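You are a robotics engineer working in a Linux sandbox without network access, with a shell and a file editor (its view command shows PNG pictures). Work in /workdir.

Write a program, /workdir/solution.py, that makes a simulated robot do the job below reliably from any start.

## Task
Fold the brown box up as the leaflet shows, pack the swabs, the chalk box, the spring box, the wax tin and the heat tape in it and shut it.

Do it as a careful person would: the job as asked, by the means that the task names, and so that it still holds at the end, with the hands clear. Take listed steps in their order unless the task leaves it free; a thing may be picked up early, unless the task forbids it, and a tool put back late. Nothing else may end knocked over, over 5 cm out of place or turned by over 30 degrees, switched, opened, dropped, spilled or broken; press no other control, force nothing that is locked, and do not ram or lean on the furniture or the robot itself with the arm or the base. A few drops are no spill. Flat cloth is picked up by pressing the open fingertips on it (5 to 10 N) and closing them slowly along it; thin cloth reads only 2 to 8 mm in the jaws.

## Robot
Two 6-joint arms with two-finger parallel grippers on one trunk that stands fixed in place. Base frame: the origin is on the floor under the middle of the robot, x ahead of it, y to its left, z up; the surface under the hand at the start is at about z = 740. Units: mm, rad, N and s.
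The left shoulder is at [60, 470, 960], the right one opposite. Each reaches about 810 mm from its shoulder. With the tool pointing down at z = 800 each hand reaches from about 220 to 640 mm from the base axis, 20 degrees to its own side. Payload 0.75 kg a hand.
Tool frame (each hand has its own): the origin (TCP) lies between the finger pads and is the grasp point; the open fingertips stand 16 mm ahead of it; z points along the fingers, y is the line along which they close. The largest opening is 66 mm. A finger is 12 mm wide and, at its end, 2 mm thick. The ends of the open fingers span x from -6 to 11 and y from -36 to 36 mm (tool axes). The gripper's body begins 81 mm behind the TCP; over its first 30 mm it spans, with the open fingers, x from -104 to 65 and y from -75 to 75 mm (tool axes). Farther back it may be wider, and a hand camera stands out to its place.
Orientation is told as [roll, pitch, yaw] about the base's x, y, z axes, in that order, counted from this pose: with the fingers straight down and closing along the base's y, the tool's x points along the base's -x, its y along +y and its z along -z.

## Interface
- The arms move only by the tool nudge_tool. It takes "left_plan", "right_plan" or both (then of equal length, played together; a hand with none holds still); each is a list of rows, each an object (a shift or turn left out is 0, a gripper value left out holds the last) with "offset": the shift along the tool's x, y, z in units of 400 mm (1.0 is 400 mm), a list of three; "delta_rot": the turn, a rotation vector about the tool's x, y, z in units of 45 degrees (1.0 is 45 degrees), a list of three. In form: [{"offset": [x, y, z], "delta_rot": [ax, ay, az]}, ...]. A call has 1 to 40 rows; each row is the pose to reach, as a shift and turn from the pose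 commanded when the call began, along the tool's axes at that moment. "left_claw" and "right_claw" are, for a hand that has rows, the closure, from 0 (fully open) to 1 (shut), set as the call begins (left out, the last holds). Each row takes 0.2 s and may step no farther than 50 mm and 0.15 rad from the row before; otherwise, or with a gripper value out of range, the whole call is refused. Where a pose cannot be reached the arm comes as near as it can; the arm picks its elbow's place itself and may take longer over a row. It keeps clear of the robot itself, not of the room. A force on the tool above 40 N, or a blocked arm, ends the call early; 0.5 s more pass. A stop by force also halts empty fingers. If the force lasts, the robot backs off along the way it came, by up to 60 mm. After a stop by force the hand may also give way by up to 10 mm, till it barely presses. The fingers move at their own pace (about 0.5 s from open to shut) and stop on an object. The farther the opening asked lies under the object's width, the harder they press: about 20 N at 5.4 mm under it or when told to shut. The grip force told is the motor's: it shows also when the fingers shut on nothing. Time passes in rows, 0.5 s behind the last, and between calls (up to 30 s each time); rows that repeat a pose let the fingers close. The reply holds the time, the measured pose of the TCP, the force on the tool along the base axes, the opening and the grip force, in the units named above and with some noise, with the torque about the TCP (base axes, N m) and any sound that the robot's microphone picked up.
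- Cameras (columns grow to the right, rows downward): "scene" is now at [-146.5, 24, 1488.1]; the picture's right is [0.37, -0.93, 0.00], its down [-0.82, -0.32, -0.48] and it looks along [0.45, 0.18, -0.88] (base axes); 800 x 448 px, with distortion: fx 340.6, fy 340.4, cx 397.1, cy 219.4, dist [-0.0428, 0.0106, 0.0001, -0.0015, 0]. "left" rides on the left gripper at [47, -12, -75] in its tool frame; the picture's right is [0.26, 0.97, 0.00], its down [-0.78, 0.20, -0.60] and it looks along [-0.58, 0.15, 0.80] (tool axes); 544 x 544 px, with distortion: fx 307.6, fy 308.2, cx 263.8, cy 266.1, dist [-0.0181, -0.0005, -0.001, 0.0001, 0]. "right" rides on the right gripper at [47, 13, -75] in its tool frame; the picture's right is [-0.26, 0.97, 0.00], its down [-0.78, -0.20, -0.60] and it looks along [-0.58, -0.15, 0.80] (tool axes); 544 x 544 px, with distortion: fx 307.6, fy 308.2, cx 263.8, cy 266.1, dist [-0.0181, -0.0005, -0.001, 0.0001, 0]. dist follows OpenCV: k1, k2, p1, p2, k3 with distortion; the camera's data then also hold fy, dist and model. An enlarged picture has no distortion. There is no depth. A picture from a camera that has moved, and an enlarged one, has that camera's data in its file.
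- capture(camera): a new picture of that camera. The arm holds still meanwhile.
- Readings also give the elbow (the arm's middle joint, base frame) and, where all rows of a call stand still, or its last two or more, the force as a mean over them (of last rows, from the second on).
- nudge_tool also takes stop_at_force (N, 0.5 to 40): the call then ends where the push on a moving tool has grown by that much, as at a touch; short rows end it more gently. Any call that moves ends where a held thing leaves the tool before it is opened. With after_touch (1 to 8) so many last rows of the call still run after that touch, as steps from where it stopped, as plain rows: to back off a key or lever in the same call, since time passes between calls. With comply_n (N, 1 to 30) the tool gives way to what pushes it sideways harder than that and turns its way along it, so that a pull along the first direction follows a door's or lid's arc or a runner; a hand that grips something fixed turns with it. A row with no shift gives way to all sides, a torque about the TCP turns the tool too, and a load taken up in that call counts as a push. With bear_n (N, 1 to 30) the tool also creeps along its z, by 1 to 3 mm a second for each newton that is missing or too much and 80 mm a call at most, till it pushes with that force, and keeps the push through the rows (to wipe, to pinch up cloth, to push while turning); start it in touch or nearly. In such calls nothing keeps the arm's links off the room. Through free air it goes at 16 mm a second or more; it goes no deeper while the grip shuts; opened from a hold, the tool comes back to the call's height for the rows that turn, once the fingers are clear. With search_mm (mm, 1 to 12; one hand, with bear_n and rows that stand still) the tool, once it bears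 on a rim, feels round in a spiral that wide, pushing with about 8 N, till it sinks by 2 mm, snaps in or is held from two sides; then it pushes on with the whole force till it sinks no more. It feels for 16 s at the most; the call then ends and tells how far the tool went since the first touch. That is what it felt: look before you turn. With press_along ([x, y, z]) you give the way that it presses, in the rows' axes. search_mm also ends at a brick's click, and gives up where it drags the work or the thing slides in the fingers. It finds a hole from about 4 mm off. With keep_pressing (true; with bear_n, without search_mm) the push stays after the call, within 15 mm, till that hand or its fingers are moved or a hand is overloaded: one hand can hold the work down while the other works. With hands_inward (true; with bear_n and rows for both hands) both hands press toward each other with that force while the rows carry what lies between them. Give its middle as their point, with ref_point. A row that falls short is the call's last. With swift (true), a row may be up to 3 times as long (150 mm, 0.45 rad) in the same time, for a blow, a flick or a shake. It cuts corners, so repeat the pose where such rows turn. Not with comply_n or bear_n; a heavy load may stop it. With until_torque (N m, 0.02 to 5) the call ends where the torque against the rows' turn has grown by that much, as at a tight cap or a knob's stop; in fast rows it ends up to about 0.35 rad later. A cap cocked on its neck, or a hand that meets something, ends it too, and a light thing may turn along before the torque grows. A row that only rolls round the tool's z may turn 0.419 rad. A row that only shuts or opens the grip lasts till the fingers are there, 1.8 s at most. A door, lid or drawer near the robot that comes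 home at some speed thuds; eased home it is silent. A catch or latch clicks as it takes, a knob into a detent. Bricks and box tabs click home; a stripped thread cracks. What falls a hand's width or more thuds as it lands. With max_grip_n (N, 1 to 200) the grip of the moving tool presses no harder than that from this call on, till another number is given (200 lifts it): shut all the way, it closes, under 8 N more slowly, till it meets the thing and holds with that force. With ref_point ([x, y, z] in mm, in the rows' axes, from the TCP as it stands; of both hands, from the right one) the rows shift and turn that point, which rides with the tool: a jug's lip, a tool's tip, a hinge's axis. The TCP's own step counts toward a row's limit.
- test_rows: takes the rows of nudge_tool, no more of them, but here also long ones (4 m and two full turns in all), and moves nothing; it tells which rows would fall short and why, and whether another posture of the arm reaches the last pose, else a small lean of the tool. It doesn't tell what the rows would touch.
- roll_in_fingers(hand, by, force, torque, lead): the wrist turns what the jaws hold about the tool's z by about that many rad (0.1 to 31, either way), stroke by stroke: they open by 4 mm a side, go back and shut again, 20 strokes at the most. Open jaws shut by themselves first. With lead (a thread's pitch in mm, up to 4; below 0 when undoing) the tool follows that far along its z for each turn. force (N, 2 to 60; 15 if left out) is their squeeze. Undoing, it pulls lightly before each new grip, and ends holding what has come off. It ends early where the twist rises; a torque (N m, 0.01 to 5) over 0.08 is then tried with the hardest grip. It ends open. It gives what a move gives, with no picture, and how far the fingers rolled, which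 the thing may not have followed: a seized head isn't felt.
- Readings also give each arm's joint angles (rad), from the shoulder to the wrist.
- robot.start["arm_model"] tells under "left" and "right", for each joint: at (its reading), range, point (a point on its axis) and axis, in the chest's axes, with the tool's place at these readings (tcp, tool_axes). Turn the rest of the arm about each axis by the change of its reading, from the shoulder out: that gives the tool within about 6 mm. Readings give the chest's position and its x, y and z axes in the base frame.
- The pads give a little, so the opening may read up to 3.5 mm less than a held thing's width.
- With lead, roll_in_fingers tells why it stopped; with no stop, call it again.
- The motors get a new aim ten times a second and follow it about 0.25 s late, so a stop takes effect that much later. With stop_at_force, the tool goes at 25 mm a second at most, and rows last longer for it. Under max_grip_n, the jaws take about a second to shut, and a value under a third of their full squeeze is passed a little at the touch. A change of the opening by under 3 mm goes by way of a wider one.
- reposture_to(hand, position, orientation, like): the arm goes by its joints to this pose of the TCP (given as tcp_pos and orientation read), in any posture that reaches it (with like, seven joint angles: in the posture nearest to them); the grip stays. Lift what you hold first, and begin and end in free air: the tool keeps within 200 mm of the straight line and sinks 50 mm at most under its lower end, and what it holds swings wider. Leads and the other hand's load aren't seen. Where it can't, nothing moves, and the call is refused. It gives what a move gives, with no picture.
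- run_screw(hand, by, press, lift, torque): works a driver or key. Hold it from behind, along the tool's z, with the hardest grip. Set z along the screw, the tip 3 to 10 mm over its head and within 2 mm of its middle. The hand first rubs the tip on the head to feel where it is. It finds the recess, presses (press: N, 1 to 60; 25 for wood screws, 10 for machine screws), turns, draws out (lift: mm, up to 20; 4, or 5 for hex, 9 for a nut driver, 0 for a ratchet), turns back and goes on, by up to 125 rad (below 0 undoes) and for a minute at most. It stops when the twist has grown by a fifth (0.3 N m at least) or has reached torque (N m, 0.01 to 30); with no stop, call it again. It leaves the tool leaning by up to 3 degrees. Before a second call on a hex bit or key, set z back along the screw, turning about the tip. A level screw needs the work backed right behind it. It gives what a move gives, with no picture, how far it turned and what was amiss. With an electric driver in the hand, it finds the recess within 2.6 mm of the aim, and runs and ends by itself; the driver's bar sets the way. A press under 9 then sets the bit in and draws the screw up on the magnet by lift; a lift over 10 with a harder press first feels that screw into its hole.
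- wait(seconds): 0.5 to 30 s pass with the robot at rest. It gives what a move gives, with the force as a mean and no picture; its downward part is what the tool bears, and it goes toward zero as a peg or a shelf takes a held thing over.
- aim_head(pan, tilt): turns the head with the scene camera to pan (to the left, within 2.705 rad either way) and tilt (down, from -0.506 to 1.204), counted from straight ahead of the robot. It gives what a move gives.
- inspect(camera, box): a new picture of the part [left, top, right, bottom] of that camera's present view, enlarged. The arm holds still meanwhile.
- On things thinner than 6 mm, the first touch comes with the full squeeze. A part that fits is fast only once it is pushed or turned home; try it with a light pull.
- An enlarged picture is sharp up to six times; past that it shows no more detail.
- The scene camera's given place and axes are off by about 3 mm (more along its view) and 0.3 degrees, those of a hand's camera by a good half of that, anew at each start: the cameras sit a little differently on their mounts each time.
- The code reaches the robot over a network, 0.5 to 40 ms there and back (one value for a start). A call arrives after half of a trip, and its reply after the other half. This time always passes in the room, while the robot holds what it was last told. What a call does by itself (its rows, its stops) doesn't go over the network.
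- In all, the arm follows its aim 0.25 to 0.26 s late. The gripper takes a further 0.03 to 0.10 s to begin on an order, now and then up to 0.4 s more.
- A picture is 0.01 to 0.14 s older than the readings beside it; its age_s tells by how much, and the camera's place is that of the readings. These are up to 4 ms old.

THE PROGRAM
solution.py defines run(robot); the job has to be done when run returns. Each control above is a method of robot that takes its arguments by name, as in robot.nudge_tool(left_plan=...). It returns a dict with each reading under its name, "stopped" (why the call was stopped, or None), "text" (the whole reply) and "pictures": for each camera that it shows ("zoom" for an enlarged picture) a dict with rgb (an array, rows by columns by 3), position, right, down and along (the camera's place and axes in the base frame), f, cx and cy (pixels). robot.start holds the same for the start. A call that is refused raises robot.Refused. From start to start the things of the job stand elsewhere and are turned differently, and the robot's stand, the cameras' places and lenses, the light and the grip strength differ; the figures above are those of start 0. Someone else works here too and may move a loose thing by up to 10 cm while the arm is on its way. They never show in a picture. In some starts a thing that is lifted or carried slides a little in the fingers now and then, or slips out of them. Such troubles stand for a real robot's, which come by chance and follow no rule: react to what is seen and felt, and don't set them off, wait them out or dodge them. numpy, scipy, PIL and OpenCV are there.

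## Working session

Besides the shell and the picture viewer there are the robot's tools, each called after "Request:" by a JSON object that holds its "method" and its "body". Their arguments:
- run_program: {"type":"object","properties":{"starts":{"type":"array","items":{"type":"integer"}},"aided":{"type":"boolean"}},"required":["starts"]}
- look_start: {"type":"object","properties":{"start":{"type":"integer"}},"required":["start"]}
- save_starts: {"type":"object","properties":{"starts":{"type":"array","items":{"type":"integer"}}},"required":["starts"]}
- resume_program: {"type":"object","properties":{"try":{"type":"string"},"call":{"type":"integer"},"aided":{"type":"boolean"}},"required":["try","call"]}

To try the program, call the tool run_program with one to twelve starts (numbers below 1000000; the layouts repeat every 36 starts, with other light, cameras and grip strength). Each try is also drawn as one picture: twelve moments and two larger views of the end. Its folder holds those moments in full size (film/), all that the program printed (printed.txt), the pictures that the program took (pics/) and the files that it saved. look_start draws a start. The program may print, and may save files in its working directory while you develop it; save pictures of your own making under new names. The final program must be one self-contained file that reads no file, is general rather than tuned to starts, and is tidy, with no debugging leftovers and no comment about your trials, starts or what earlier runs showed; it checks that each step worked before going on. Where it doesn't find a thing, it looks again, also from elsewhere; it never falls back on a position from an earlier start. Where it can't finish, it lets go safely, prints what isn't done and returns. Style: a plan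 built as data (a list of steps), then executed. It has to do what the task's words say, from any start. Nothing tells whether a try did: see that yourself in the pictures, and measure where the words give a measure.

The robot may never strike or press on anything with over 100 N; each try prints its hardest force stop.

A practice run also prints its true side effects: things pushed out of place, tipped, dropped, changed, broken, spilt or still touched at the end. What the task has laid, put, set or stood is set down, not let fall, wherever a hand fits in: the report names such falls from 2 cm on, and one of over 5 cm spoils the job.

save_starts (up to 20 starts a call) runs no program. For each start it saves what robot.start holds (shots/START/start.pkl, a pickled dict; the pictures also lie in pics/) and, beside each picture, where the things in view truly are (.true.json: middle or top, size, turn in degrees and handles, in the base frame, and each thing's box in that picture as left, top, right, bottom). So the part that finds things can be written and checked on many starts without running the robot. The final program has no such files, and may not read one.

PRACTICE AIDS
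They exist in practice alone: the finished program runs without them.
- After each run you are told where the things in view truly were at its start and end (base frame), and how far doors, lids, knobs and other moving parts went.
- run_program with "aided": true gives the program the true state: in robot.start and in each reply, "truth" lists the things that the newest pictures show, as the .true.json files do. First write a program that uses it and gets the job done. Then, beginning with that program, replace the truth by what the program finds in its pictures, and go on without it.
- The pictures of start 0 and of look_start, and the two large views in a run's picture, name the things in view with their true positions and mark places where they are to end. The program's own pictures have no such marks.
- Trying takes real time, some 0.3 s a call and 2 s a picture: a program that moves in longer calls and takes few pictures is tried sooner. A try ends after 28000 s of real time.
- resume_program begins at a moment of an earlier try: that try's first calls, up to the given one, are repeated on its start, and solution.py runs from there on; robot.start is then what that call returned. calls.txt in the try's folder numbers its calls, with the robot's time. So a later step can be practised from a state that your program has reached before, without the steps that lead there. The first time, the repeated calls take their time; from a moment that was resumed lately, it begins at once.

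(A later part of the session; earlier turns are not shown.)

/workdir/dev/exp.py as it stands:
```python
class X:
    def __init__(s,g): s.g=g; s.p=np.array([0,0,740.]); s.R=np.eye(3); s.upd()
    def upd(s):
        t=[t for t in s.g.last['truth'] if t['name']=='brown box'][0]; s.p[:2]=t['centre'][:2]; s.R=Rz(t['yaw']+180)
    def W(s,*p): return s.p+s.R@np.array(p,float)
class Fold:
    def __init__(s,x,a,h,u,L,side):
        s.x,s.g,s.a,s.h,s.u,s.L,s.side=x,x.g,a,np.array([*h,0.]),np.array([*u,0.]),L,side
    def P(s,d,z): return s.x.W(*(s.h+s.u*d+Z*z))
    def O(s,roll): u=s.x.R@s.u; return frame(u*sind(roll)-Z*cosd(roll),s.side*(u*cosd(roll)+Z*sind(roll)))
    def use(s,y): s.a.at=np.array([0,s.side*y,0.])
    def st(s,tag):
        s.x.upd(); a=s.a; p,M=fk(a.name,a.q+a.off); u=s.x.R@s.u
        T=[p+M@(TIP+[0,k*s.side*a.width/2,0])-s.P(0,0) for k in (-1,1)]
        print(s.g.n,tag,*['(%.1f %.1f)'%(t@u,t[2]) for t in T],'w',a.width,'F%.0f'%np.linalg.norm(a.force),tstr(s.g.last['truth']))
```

```bash
cd /workdir; ls; ls dev; cat mk.sh; cat dev/base0.py; cat dev/arm1.py
```

```text
dev
mk.sh
pics
runs
shots
solution.py
start0
__pycache__
arm0.py
arm1.py
base0.py
dbg.py
dry.py
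e1.py
exp.py
plot.py
rect.png
showlog.py
vis0.py
cd /workdir; cat dev/base0.py dev/arm1.py dev/dbg.py dev/exp.py dev/e1.py > solution.py
import numpy as np, pickle, cv2, time
from scipy.spatial.transform import Rotation as Rot
np.set_printoptions(precision=2, suppress=True, linewidth=200)
R0=np.diag([-1.,1,-1])
def rpy2R(o): return Rot.from_euler('xyz',o).as_matrix()@R0
def R2rpy(R): return Rot.from_matrix(R@R0).as_euler('xyz')
def rv(v): return Rot.from_rotvec(v).as_matrix()
def Rx(d): return rv([np.radians(d),0,0])
def Ry(d): return rv([0,np.radians(d),0])
def Rz(d): return rv([0,0,np.radians(d)])
def logR(R): return Rot.from_matrix(R).as_rotvec()
def unit(v): v=np.array(v,float); return v/np.linalg.norm(v)
SH={'left':np.array([60,470,960.]),'right':np.array([60,-470,960.])}
SG={'left':-1,'right':1}
UP=np.array([60.,0,300]); LF=300.; LT=199.7
LO=np.array([-3.054,-1.815,0.035,-3.054,-1.8326,-3.054]); HI=np.array([3.054,1.2217,3.1067,3.054,2.199,3.054])
def q6(q7): return np.array(q7)[[0,1,3,4,5,6]]
def q7(q): return [float(v) for v in (q[0],q[1],0,q[2],q[3],q[4],q[5])]
def _rz(a): c,s=np.cos(a),np.sin(a); return np.array([[c,-s,0],[s,c,0],[0,0,1]])
def _ry(a): c,s=np.cos(a),np.sin(a); return np.array([[c,0,s],[0,1,0],[-s,0,c]])
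def chain(hand,q):
    s=SG[hand]; p=SH[hand].copy(); P=[];A=[];RR=[]
    R=_rz(s*q[0]); P.append(p);A.append(s*R[:,2]);RR.append(R)
    R=R@_ry(q[1]); P.append(p);A.append(R[:,1]);RR.append(R)
    p=p+R@UP
    R=R@_ry(q[2]); P.append(p);A.append(R[:,1]);RR.append(R)
    p=p+R[:,2]*LF
    R=R@_rz(s*q[3]); P.append(p);A.append(s*R[:,2]);RR.append(R)
    R=R@_ry(q[4]); P.append(p);A.append(R[:,1]);RR.append(R)
    R=R@_rz(s*q[5]); P.append(p);A.append(s*R[:,2]);RR.append(R)
    return p+R[:,2]*LT,R,np.array(P),np.array(A),RR
def fk(hand,q): return chain(hand,q)[:2]
def jac(hand,q):
    p,R,P,A,_=chain(hand,q)
    return np.vstack([np.cross(A,p-P).T,A.T])
def ik_all(hand,p,R):
    s=SG[hand]; w=p-R[:,2]*LT-SH[hand]
    a=np.arctan2(w[1],w[0]); r=np.hypot(w[0],w[1]); d=np.linalg.norm(w); L1=np.linalg.norm(UP)
    if d>L1+LF-0.5: return []
    b=np.arctan2(r,w[2])-np.arccos((L1*L1+d*d-LF*LF)/(2*L1*d))
    e=np.pi-np.arccos((L1*L1+LF*LF-d*d)/(2*L1*LF)); o=np.arctan2(UP[0],UP[2])
    M=(_rz(a)@_ry(b+e)).T@R
    out=[]
    for f in (1,-1):
        q=np.array([s*a,b-o,e+o,s*np.arctan2(f*M[1,2],f*M[0,2]),f*np.arccos(np.clip(M[2,2],-1,1)),s*np.arctan2(f*M[2,1],-f*M[2,0])])
        if np.all(q>=LO) and np.all(q<=HI): out.append(q)
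    return out
def camR(c): return np.array([c['right'],c['down'],c['along']]).T
def project(c,P):
    v=(np.asarray(P,float)-c['position'])@camR(c)
    x=v[...,0]/v[...,2]; y=v[...,1]/v[...,2]
    if c.get('dist') is not None:
        k1,k2,p1,p2,k3=c['dist']; r=x*x+y*y; g=1+k1*r+k2*r*r+k3*r**3
        x,y=x*g+2*p1*x*y+p2*(r+2*x*x),y*g+p1*(r+2*y*y)+2*p2*x*y
    return np.stack([c['f']*x+c['cx'],c.get('fy',c['f'])*y+c['cy']],-1)
HALF=[(0,196.7),(41,196.7),(43,199.7),(75,199.7),(77,196.7),(101,196.7),(104,144.6),(108,144.6),(108,100),(106.5,96),(110,93.7),(110,152.5),(143,152.5),(153,133),(153,93.7),(154.7,93.7),
 (154.7,-93.7),(153,-93.7),(153,-129),(143,-149),(110,-149),(110,-93.7),(106.5,-96),(106.5,-145),(103,-145),(103,-151),(110,-153),(120,-160),(130,-171.5),(136,-181.5),(142,-195),(142,-305.5),(103,-321),(103,-327.5),(97.5,-327.5),(86,-367),(0,-367)]
OUT=np.array(HALF+[(-x,y) for x,y in HALF[-2:0:-1]],float)
MASS=[(1,(20.7,0,226.5),0.79),(2,(0,0,105.7),0.32),(3,(0,0,-48.7),0.41),(4,(0,0,46.7),0.115),(5,(-20,0,110),0.6)]
def gtorque(hand,q):
    p,R,P,A,RR=chain(hand,q); t=np.zeros(6)
    for k,c,m in MASS:
        x=P[k]+RR[k]@np.array(c,float)
        t[:k+1]+=(np.cross(x-P[:k+1],[0,0,-9.81e-3*m])*A[:k+1]).sum(1)
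    return t
TIP=np.array([2.5,0,15.3]); GIVE=np.radians([0.9,0.22,0.25,0.5,0.6,1.1]); Z=np.array([0,0,1.])
SAG=np.radians([0,0.175,0.14,0.6,0.7,0.5]); FR0=np.radians([0.1,0.25,0.22,0.2,0.26,0.25]); FRG=np.radians([0,0.09,0.1,0,0,0])
def frame(z,y):
    z=unit(z); x=unit(np.cross(y,z)); return np.array([x,np.cross(z,x),z]).T
def sind(d): return np.sin(np.radians(d))
def cosd(d): return np.cos(np.radians(d))
class Arm:
    def __init__(s,name,r):
        s.name=name; s.push=np.zeros(3); s.at=np.zeros(3); s.off=np.zeros(6); s.dir=np.zeros(6); s.bias=np.zeros((2,6)); s.read(r); s.cmd=s.tcp; s.goal=s.q.copy(); s.qc=s.q.copy(); s.run=np.zeros(6)
    def read(s,r):
        s.tcp=(np.array(r[s.name+'_tcp_pos']),rpy2R(r[s.name+'_orientation'])); q=q6(r[s.name+'_joint angles'])
        p,R=fk(s.name,q); W=np.r_[1,1,1,200,200,200.]; J=jac(s.name,q)*W[:,None]
        s.q=q; s.force=np.array(r[s.name+'_force']); s.torque=np.array(r[s.name+'_torque']); s.width=r[s.name+'_width']
    def pose_at(s,q):
        p,R=fk(s.name,q+s.off); return p+R@(TIP+s.at),R
    @property
    def pose(s): return s.pose_at(s.q)
    @property
    def aim(s): return s.pose_at(s.goal)
    def solve(s,p,R,near=None):
        c=ik_all(s.name,np.asarray(p)-R@(TIP+s.at),R)
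        if not c: raise ValueError(f'{s.name} cannot reach {p} {R[:,2]} {R[:,1]}')
        if near is None: return c[0]-s.off
        return min(c,key=lambda q:np.abs(q-s.off-near).sum())-s.off
    def line(s,poses,speed,spin):
        out=[s.goal];T=[0];p0,Ra=s.aim
        for p,R in poses:
            p=np.asarray(p,float);w=logR(Ra.T@R);d=np.linalg.norm(p-p0);an=np.degrees(np.linalg.norm(w));n=int(1+max(d/6,an/2))
            for k in range(1,n+1):
                q=s.solve(p0+(p-p0)*k/n,Ra@rv(w*k/n),out[-1]); dq=np.abs(q-out[-1]).max()
                if dq>0.6: raise ValueError(f'flip {out[-1]} {q}')
                out.append(q); T.append(T[-1]+max(d/n/speed,an/n/spin,dq/0.8,1e-4))
            p0,Ra=p,R
        return s.eased(np.array(out),np.array(T))
    @staticmethod
    def eased(Q,T):
        n=int(np.ceil(T[-1]/0.2+2.6)); k=np.arange(n)
        v=np.minimum(1,np.minimum((k+1)/2,((n-k)/4.2)**1.5)); t=np.cumsum(v)/v.sum()*T[-1]
        return list(np.array([np.interp(t,T,c) for c in Q.T]).T)
    def swing(s,q):
        ps=[fk(s.name,s.goal+(q-s.goal)*t) for t in np.linspace(0,1,11)]
        T=10*max(max(np.linalg.norm(b[0]-a[0])/200,np.linalg.norm(logR(a[1].T@b[1]))/0.65) for a,b in zip(ps,ps[1:]))
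        return s.eased(np.array([s.goal,q]),np.array([0,max(T,np.abs(q-s.goal).max()/0.8,1e-3)]))
    def command(s,q,push):
        d=q-s.goal; s.run=np.where(d*s.run<0,d,s.run+d)
        s.dir=np.clip(s.dir+d/np.radians(0.06),-1,1); s.goal=q
        g=gtorque(s.name,q); w=(1+s.dir)/2
        r=fk(s.name,q)[1]@(TIP+s.at)
        s.qc=q-SAG*g+s.dir*(FR0+FRG*abs(g))+w*s.bias[1]+(1-w)*s.bias[0]+GIVE*(jac(s.name,q).T@np.r_[push,np.cross(r,push)])/1000
        return s.qc
    def learn(s):
        e=s.goal-s.q
        for j in range(6):
            if abs(s.run[j])>0.015 and abs(e[j])<0.02: s.bias[int(s.run[j]>0),j]+=0.4*e[j]
class Rig:
    def __init__(s,robot):
        s.robot=robot; s.L=Arm('left',robot.start); s.R=Arm('right',robot.start); s.n=0; s.last=robot.start; s.log=[]
    def call(s,name,**k):
        r=getattr(s.robot,name)(**k); s.n+=1
        if 'time_s' in r and 'left_tcp_pos' in r:
            s.L.read(r); s.R.read(r); s.last={a:b for a,b in r.items() if a!='pictures'}
            s.log.append((s.n,r['time_s'],[(a.q,a.goal,a.qc,a.dir.copy(),a.force,a.width,a.torque,a.run.copy()) for a in (s.L,s.R)]))
            ex=[l for l in r['text'].split('\n') if 'sound' in l or 'heard' in l or 'short' in l or 'click' in l]
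            if r['stopped'] or ex: print('!!',s.n,r['stopped'],ex)
        return r
    def reposture(s,a,p,R):
        q=a.solve(p,R); p,R=fk(a.name,q)
        s.call('reposture_to',hand=a.name,position=p.tolist(),orientation=R2rpy(R).tolist(),like=q7(q))
        a.cmd=(p,R); a.goal=q; a.qc=q; a.dir=np.zeros(6); a.push=np.zeros(3)
    def play(s,a,path,width=None,push=None,**opt):
        push=a.push if push is None else np.asarray(push,float); poses=[]
        for i,q in enumerate(path):
            q0=a.qc; qc=a.command(q,a.push+(push-a.push)*min(1,(i+1)/min(3,len(path))))
            (p0,Ra),(p1,Rb)=fk(a.name,q0),fk(a.name,qc)
            n=int(1+max(np.linalg.norm(p1-p0)/47,np.linalg.norm(logR(Ra.T@Rb))/0.143))
            poses+=[fk(a.name,q0+(qc-q0)*k/n) for k in range(1,n+1)]
        while poses:
            p0,Ra=a.cmd; rows=[]
            while poses and len(rows)<40 and np.linalg.norm(logR(Ra.T@poses[0][1]))<2.9:
                a.cmd=p,R=poses.pop(0)
                rows.append({'offset':(Ra.T@(p-p0)/400).tolist(),'delta_rot':(logR(Ra.T@R)/(np.pi/4)).tolist()})
            k={a.name+'_plan':rows}
            if width is not None: k[a.name+'_claw']=float(np.clip(1-width/66,0,1)); width=None
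            if s.call('nudge_tool',**k,**opt)['stopped']:
                for b in (s.L,s.R): b.cmd=b.tcp; b.goal=b.q.copy(); b.qc=b.q.copy(); b.dir*=0; b.push=np.zeros(3)
                return False
        a.push=push
        return True
    def move(s,a,poses,speed=60,spin=30,free=False,**opt):
        ok=s.play(a,a.line(poses,speed,spin),**opt)
        if ok and free: a.learn()
        return ok
    def travel(s,a,p,R,width=None):
        ok=s.play(a,a.swing(a.solve(p,R)),width,push=(0,0,0)); a.learn(); return ok
    def jaws(s,a,width,**opt): return s.play(a,[a.goal]*2,width,**opt)
    def wait(s,t): s.call('wait',seconds=t)
    def touch(s,a,p,R,force=8):
        p=np.asarray(p,float)
        s.move(a,[(p+Z*4,R)],40,free=True)
        for k in range(1,4):
            s.move(a,[(p-Z*3*k,R)],15)
            if a.pose[0][2]-a.aim[0][2]>1.8: break
        z=a.pose[0][2]; a.goal=a.solve(np.r_[p[:2],z],R,a.goal); s.play(a,[a.goal],push=-Z*force)
        return z-p[2]
```

```bash
cd /workdir; cat dev/dbg.py dev/exp.py dev/e1.py; cat dev/dry.py; cat dev/vis0.py
```

```text
import sys; sys.path.insert(0,'/workdir/dev')
from vis0 import true_box
SHORT={'right side':'RS','left side':'LS','front wall':'FW','back wall':'BW','wall top':'WT','inner wall':'IW','right front ear':'RF','left front ear':'LF','right back ear':'RB','left back ear':'LB','lid':'lid','lid flap':'flap','right lid wing':'RW','left lid wing':'LW'}
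SNAPS=[]
def tstr(T):
    s=''
    for t in T or []:
        if t['name']=='brown box': s='B%.0f,%.0f,%.0f,%.0f t%d '%(*t['centre'],(t['yaw']+360)%360-180,t['tilt'])+s
        elif t['name'][10:] in SHORT and abs(t['now'])>1.3: s+=f"{SHORT[t['name'][10:]]}={t['now']} "
    return s
def snap(g,tag,P=None,span=133,cam='scene'):
    if cam=='scene':
        u,v=project(g.cam,P); u=np.clip(u,span/2,799-span/2); v=np.clip(v,span*.28,447-span*.28)
        r=g.call('inspect',camera='scene',box=[int(u-span/2),int(v-span*.28),int(u+span/2),int(v+span*.28)]); im=r['pictures']['zoom']['rgb']
    else:
        r=g.call('capture',camera=cam); im=np.zeros((448,800,3),np.uint8); im[:,128:672]=r['pictures'][cam]['rgb'][:448]
    im=cv2.resize(im,(533,299),interpolation=cv2.INTER_AREA); cv2.putText(im,tag,(4,14),0,.5,(255,0,0),1,cv2.LINE_AA); SNAPS.append(im)
    g.truth=r.get('truth'); print(g.n,g.last['time_s'],tag,tstr(g.truth))
    k=(len(SNAPS)-1)//9; S=SNAPS[k*9:]; S=S+[im*0]*(-len(S)%3)
    cv2.imwrite(f'snaps{k}.jpg',np.vstack([np.hstack(S[i:i+3]) for i in range(0,len(S),3)])[...,::-1])
def save(g,name):
    r=g.robot; g.robot=None
    d={k:(v.__dict__ if isinstance(v,Arm) else v) for k,v in g.__dict__.items()}
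    pickle.dump(d,open(name+'.pkl','wb')); g.robot=r; print('CHECKPOINT',name,g.n)
def load(robot,path):
    g=Rig.__new__(Rig); g.__dict__=pickle.load(open('/workdir/runs/'+path+'.pkl','rb')); g.robot=robot
    for k in 'LR':
        a=Arm.__new__(Arm); a.__dict__=g.__dict__[k]; g.__dict__[k]=a
    return g
class X:
    def __init__(s,g): s.g=g; s.p=np.array([0,0,740.]); s.R=np.eye(3); s.upd()
    def upd(s):
        t=[t for t in s.g.last['truth'] if t['name']=='brown box'][0]; s.p[:2]=t['centre'][:2]; s.R=Rz(t['yaw']+180)
    def W(s,*p): return s.p+s.R@np.array(p,float)
class Fold:
    def __init__(s,x,a,h,u,L,side):
        s.x,s.g,s.a,s.h,s.u,s.L,s.side=x,x.g,a,np.array([*h,0.]),np.array([*u,0.]),L,side
    def P(s,d,z): return s.x.W(*(s.h+s.u*d+Z*z))
    def O(s,roll): u=s.x.R@s.u; return frame(u*sind(roll)-Z*cosd(roll),s.side*(u*cosd(roll)+Z*sind(roll)))
    def use(s,y): s.a.at=np.array([0,s.side*y,0.])
    def st(s,tag):
        s.x.upd(); a=s.a; p,M=fk(a.name,a.q+a.off); u=s.x.R@s.u
        T=[p+M@(TIP+[0,k*s.side*a.width/2,0])-s.P(0,0) for k in (-1,1)]
        print(s.g.n,tag,*['(%.1f %.1f)'%(t@u,t[2]) for t in T],'w',a.width,'F%.0f'%np.linalg.norm(a.force),tstr(s.g.last['truth']))
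def peel(f,grip=5):
    g,a,L=f.g,f.a,f.L
    f.use(0); g.move(a,[(f.P(L+3-33,25),f.O(-2.6))],width=66,free=True,max_grip_n=200)
    g.touch(a,f.P(L+3-33,1.5),f.O(-2.6),12); f.st('land')
    g.jaws(a,L+10); f.st('close')
    g.jaws(a,L-2,max_grip_n=grip); f.st('grip')
    f.use(-a.width/2-1); p=a.aim[0]
    g.move(a,[(p,f.O(25))],spin=20); f.st('roll'); g.wait(3); f.st('held')
    f.use(-34); g.move(a,[(p+Z*6,f.O(15)),(p+Z*6,f.O(0))],width=66,push=(0,0,0),max_grip_n=200); f.st('rel')
def run(robot):
    g=Rig(robot); L,R=g.L,g.R
    R.off=np.radians([0.48,0.36,-0.54,-2.34,1.69,-1.74])
    g.call('aim_head',pan=-0.5,tilt=0.9); g.cam=g.call('capture',camera='scene')['pictures']['scene']; g.wait(.5)
    x=X(g)
    for f in (Fold(x,R,(-103,-250),(-1,0),39,1),Fold(x,R,(103,-250),(1,0),39,-1),Fold(x,R,(-106.5,0),(-1,0),48,1),Fold(x,R,(106.5,0),(1,0),48,-1)):
        f.use(0); g.travel(R,f.P(f.L-30,60),f.O(0)); peel(f); f.use(0); g.move(R,[(f.P(f.L-30,60),f.O(0))])
    save(g,'a')
"""Kinematic dry run of solution.py: catches Python errors and unreachable poses."""
import sys,os,json,pickle,numpy as np,io,contextlib
sys.path.insert(0,'/workdir/dev'); os.makedirs('/tmp/dry',exist_ok=True); os.chdir('/tmp/dry')
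G={'__name__':'sol'}; exec(compile(open('/workdir/solution.py').read(),'solution.py','exec'),G)
import base0
st=int(sys.argv[1]); S=pickle.load(open(f'/workdir/shots/{st}/start.pkl','rb')); S['truth']=json.load(open(f'/workdir/shots/{st}/pics/000_scene.true.json'))['things']
HULL=np.array([(x,y,z) for x in(-33,33) for y in(-75,75) for z in(-82,-108)]+[(x,y,z) for x in(-104,) for y in(-25,25) for z in(-97,-125)]+[(62,y,-80) for y in(-20,20)]+[(x,y,z) for x in(-30,30) for y in(-30,30) for z in(-140,-180,-220)],float)
def call(s,name,**k):
    s.n+=1; r=dict(S); r["pictures"]=dict(S["pictures"],zoom=S["pictures"]["scene"]); s.last=s.last or S
    for a in (s.L,s.R):
        a.q=a.goal.copy()
        if a.name+'_claw' in k: a.width=66*(1-k[a.name+'_claw'])
        p,R=base0.fk(a.name,a.q+a.off); H=p+HULL@R.T
        if H[:,2].min()<744: print('DRY table',s.n,a.name,H[:,2].min(),file=sys.stderr)
        if ((H[:,0]<192)&(H[:,2]<845)).any(): print('DRY plate',s.n,a.name,file=sys.stderr)
    return r
G['Rig'].call=call
class Rb: start=S; Refused=RuntimeError
with contextlib.redirect_stdout(io.StringIO()): G['run'](Rb)
print('dry ok')
from base0 import *
from scipy.optimize import least_squares
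from scipy.ndimage import map_coordinates
PIV={'right side':((-130.7,0),(-106.5,0)),'left side':((130.7,0),(106.5,0)),'front wall':((0,120.7),(0,96.6)),'back wall':((0,-120.8),(0,-96.6)),'wall top':((0,148.1),(0,144.6)),'inner wall':((0,174.9),(0,151.4)),
 'right front ear':((-130.6,122.5),(-131.3,93.2)),'left front ear':((130.6,122.5),(131.3,93.2)),'right back ear':((-130.6,-120.1),(-131.3,-93.2)),'lid':((0,-236.5),(0,-144.8))}
def true_box(things):
    A=[];B=[]
    for t in things:
        n=t['name'][10:]
        if t['name']=='brown box': A.append((0,0));B.append(t['centre'][:2])
        elif n in PIV: A+=PIV[n];B+=[t['centre'][:2],t['pivot'][:2]]
    A=np.array(A);B=np.array(B);a=A-A.mean(0);b=B-B.mean(0)
    th=np.arctan2((a[:,0]*b[:,1]-a[:,1]*b[:,0]).sum(),(a*b).sum()); R=Rz(np.degrees(th))
    return np.r_[B.mean(0)-R[:2,:2]@A.mean(0),740],R
def rays(c,uv):
    K=np.array([[c['f'],0,c['cx']],[0,c.get('fy',c['f']),c['cy']],[0,0,1]])
    p=cv2.undistortPoints(np.asarray(uv,np.float64).reshape(-1,1,2),K,np.array(c.get('dist',np.zeros(5)),float)).reshape(-1,2)
    return np.c_[p,np.ones(len(p))]
SS=4
def _sdf():
    m=np.zeros((500*SS,760*SS),np.uint8)
    f=lambda P:np.round(np.c_[(P[:,1]+460)*SS,(P[:,0]+250)*SS]*16).astype(np.int32)
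    cv2.fillPoly(m,[f(OUT)],1,shift=4)
    for s in(1,-1): cv2.fillPoly(m,[f(np.array([(40.7*s,87),(77.3*s,87),(77.3*s,91.7),(40.7*s,91.7)]))],0,shift=4)
    return cv2.GaussianBlur((cv2.distanceTransform(1-m,cv2.DIST_L2,0)-cv2.distanceTransform(m,cv2.DIST_L2,0)+m-0.5)/SS,(0,0),1)
SDF=_sdf()
def sdf(P): return map_coordinates(SDF,[(P[:,0]+250)*SS,(P[:,1]+460)*SS],order=1,mode='nearest')
def card_edges(c):
    im=cv2.GaussianBlur(c['rgb'].astype(np.float32),(0,0),0.8)
    k=im[...,0]-im[...,2]; v=im.mean(-1)
    ch=k/(v+10)
    card=ch>0.25
    lo=np.median(k[(~card)&(v>80)]) if ((~card)&(v>80)).any() else 0
    kk=cv2.GaussianBlur(k*card,(0,0),10)/(cv2.GaussianBlur(card.astype(np.float32),(0,0),10)+1e-4)
    m=(k>(np.maximum(kk,30)+lo)/2).astype(np.uint8)
    n,lab,st,_=cv2.connectedComponentsWithStats(cv2.morphologyEx(((ch>0.3)&(ch<0.8)&(v>65)).astype(np.uint8),cv2.MORPH_OPEN,np.ones((3,3))))
    near=cv2.dilate((lab==1+np.argmax(st[1:,4])).astype(np.uint8),np.ones((7,7)))
    dark=cv2.morphologyEx((v<65).astype(np.uint8),cv2.MORPH_OPEN,np.ones((7,7)))
    dark=cv2.dilate(dark,np.ones((17,17)))|(1-near)
    e=np.vstack([np.argwhere(m[1:]!=m[:-1])+[.5,0],np.argwhere(m[:,1:]!=m[:,:-1])+[0,.5]])
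    e=e[dark[e[:,0].astype(int),e[:,1].astype(int)]==0]
    return e[:,::-1]
```

Request:
{"method": "run_program", "body": {"starts": [23], "aided": true}}

```text
start 23: the program ran to its end; ended at 116 s after 47 calls; force stops 0; side effects: none; picture: runs/032_start23/film.png
truly, at the start (base frame, mm): brown box middle [437.0, -215.0, 741.0], turned -172.0 degrees; swabs middle [480.0, 182.0, 750.0], turned 115.0 degrees; brown box inside top [438.0, -217.0, 743.0], turned -172.0 degrees; chalk box middle [384.0, 276.0, 749.0], turned -116.0 degrees; spring box middle [562.0, 44.0, 750.0], turned -142.0 degrees; wax tin middle [440.0, 73.0, 750.0], turned 112.0 degrees; heat tape middle [288.0, 33.0, 749.0], turned 78.0 degrees; brown box right front ear middle [290.0, -113.0, 741.0], turned to -0.0 degrees (shut 90.0, open 0.0); brown box front wall middle [420.0, -96.0, 741.0], turned to -0.0 degrees (shut 90.0, open 0.0); brown box wall top middle [416.0, -69.0, 741.0], turned to -0.0 degrees (shut 90.0, open 0.0); brown box right side middle [308.0, -234.0, 741.0], turned to 0.0 degrees (shut 90.0, open 0.0); brown box inner wall middle [412.0, -42.0, 741.0], turned to 0.0 degrees (shut 90.0, open 0.0); brown box left front ear middle [549.0, -75.0, 741.0], turned to -0.0 degrees (shut 90.0, open 0.0); brown box right back ear middle [326.0, -353.0, 741.0], turned to 0.0 degrees (shut 90.0, open 0.0); brown box back wall middle [455.0, -335.0, 741.0], turned to -0.0 degrees (shut 90.0, open 0.0); brown box left side middle [567.0, -196.0, 741.0], turned to 0.0 degrees (shut 90.0, open 0.0)
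truly, at the end (base frame, mm): brown box middle [441.0, -214.0, 741.0], turned -172.0 degrees; swabs middle [480.0, 182.0, 750.0], turned 115.0 degrees; brown box inside top [441.0, -216.0, 743.0], turned -172.0 degrees; chalk box middle [384.0, 276.0, 749.0], turned -116.0 degrees; spring box middle [562.0, 44.0, 750.0], turned -142.0 degrees; wax tin middle [440.0, 73.0, 750.0], turned 112.0 degrees; heat tape middle [288.0, 33.0, 749.0], turned 78.0 degrees; brown box left side middle [570.0, -195.0, 742.0], turned to 0.1 degrees (shut 90.0, open 0.0); brown box left front ear middle [552.0, -74.0, 742.0], turned to 0.1 degrees (shut 90.0, open 0.0); brown box left back ear middle [587.0, -314.0, 742.0], turned to 0.4 degrees (shut 90.0, open 0.0); brown box front wall middle [424.0, -94.0, 742.0], turned to 0.0 degrees (shut 90.0, open 0.0); brown box back wall middle [458.0, -333.0, 741.0], turned to -0.0 degrees (shut 90.0, open 0.0); brown box wall top middle [420.0, -67.0, 742.0], turned to -0.0 degrees (shut 90.0, open 0.0); box leaflet middle [793.0, -173.0, 873.0], turned -89.0 degrees; brown box inner wall middle [416.0, -41.0, 742.0], turned to 0.0 degrees (shut 90.0, open 0.0); brown box left lid wing middle [595.0, -434.0, 742.0], turned to 0.2 degrees (shut 90.0, open 0.0)
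truly, parts that move: brown box right front ear turns from 90 (shut) to 0 (open) degrees: -0 at the start, -0 to 0.3 on the way, 0.3 at the end; brown box front wall turns from 90 (shut) to 0 (open) degrees: -0 at the start, -0 to 0.2 on the way, 0 at the end; brown box wall top turns from 90 (shut) to 0 (open) degrees: -0 at the start, -0 to -0 on the way, -0 at the end; brown box right side turns from 90 (shut) to 0 (open) degrees: 0 at the start, 0 to 0.5 on the way, 0.3 at the end; brown box inner wall turns from 90 (shut) to 0 (open) degrees: 0 at the start, 0 to 0 on the way, 0 at the end; brown box left front ear turns from 90 (shut) to 0 (open) degrees: -0 at the start, -0 to 0.1 on the way, 0.1 at the end; brown box right back ear turns from 90 (shut) to 0 (open) degrees: 0 at the start, 0 to 0.6 on the way, 0.5 at the end; brown box back wall turns from 90 (shut) to 0 (open) degrees: -0 at the start, -0.6 to 0.1 on the way, -0 at the end
8 land (-25.8 3.9) (39.6 0.3) w 65.5 F13 B437,-215,741,8 t0 
9 close (-11.4 2.9) (42.8 0.5) w 54.2 F18 B439,-215,742,9 t0 
10 grip (-11.5 3.0) (42.7 0.5) w 54.2 F16 B439,-215,742,9 t0 
11 roll (-11.4 3.8) (21.9 19.3) w 36.7 F10 B436,-216,742,8 t0 
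12 held (-11.0 3.4) (21.9 18.8) w 36.3 F8 B436,-216,742,8 t0 
13 rel (-12.3 10.6) (53.6 10.1) w 65.9 F11 B445,-214,742,8 t0 
19 land (-22.7 2.7) (42.3 -0.4) w 65.1 F18 B445,-214,742,8 t0 
20 close (-19.7 2.2) (33.2 -0.0) w 53.0 F16 B445,-214,742,9 t0 
21 grip (-20.1 1.5) (32.8 -0.9) w 53.0 F14 B445,-214,742,9 t0 
22 roll (-16.7 4.0) (16.7 19.3) w 36.7 F11 B443,-215,742,9 t0 
23 held (-17.5 3.5) (15.9 18.7) w 36.7 F5 B443,-215,742,9 t0 
24 rel (-13.4 8.6) (52.1 9.1) w 65.5 F17 B442,-214,742,8 t0 
30 land (-14.4 3.5) (51.0 0.5) w 65.5 F16 B442,-214,741,8 t0 
31 close (-12.7 4.3) (48.8 1.2) w 61.6 F18 B442,-214,741,8 t0 
32 grip (-10.9 3.4) (50.7 0.6) w 61.6 F18 B443,-214,741,8 t0 
33 roll (-10.0 4.6) (30.9 23.9) w 45.2 F9 B437,-215,741,9 t0 
34 held (-10.2 4.3) (30.7 23.6) w 45.2 F9 B437,-215,741,9 t0 
35 rel (-13.0 13.4) (52.9 13.0) w 65.9 F12 B443,-213,741,8 t0 
41 land (-11.8 3.6) (53.6 0.9) w 65.5 F16 B443,-213,741,8 t0 
42 close (-10.0 2.9) (48.0 0.3) w 58.1 F21 B445,-213,741,8 t0 
43 grip (-9.6 2.6) (45.4 0.1) w 55.0 F13 B446,-213,741,8 t0 
44 roll (-9.9 4.7) (31.9 24.0) w 46.0 F13 B446,-213,741,8 t0 
45 held (-9.3 4.8) (32.4 24.2) w 46.0 F12 B445,-213,741,8 t0 
46 rel (-3.0 16.0) (62.9 17.1) w 65.9 F23 B441,-214,741,8 t0 
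CHECKPOINT a 47
```

View /workdir/runs/032_start23/film.png

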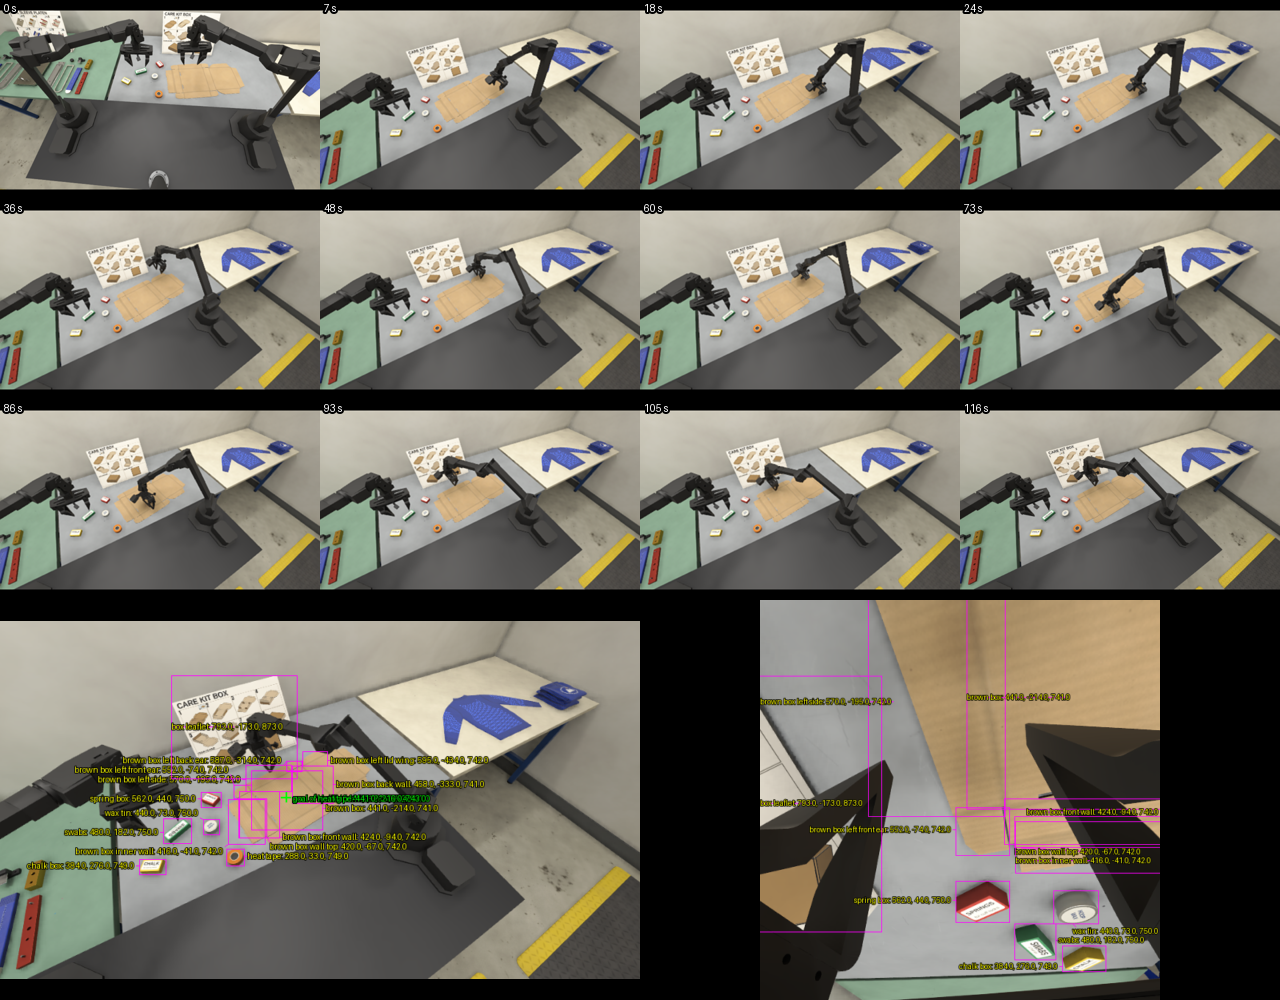

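```bash
cd /workdir; ls runs; ls runs/032_start23 runs/032_start23/film; cat runs/032_start23/calls.txt | head -20 | cut -c1-250
```

```text
003_start2
004_start2
005_start2
006_start13
006_start2
006_start23
007_start2
008_start23
009_start23
010_start23
011_start23
012_start23
013_start23
014_start23
015_start23
016_start23
017_start23
018_start23
019_start23
020_start23
021_start23
022_start23
023_start23
024_start23
025_start23
026_start23
027_start23
028_start23
029_start23
030_start23
031_start23
032_start23
runs/032_start23:
a.pkl
calls.txt
film
film.png
pics
printed.txt
solution.py

runs/032_start23/film:
00_0s.png
01_7s.png
02_18s.png
03_24s.png
04_36s.png
05_48s.png
06_60s.png
07_73s.png
08_86s.png
09_93s.png
10_105s.png
11_116s.png
1 1.4 s aim_head
2 1.4 s capture
3 2.5 s wait
4 6.8 s nudge_tool
5 8.5 s nudge_tool
6 10.2 s nudge_tool
7 11.7 s nudge_tool
8 12.6 s nudge_tool
9 18.3 s nudge_tool
10 24.1 s nudge_tool
11 26.6 s nudge_tool
12 30.1 s wait
13 32.0 s nudge_tool
14 33.9 s nudge_tool
15 36.5 s nudge_tool
16 38.2 s nudge_tool
17 39.9 s nudge_tool
18 41.4 s nudge_tool
19 42.1 s nudge_tool
20 47.8 s nudge_tool
```

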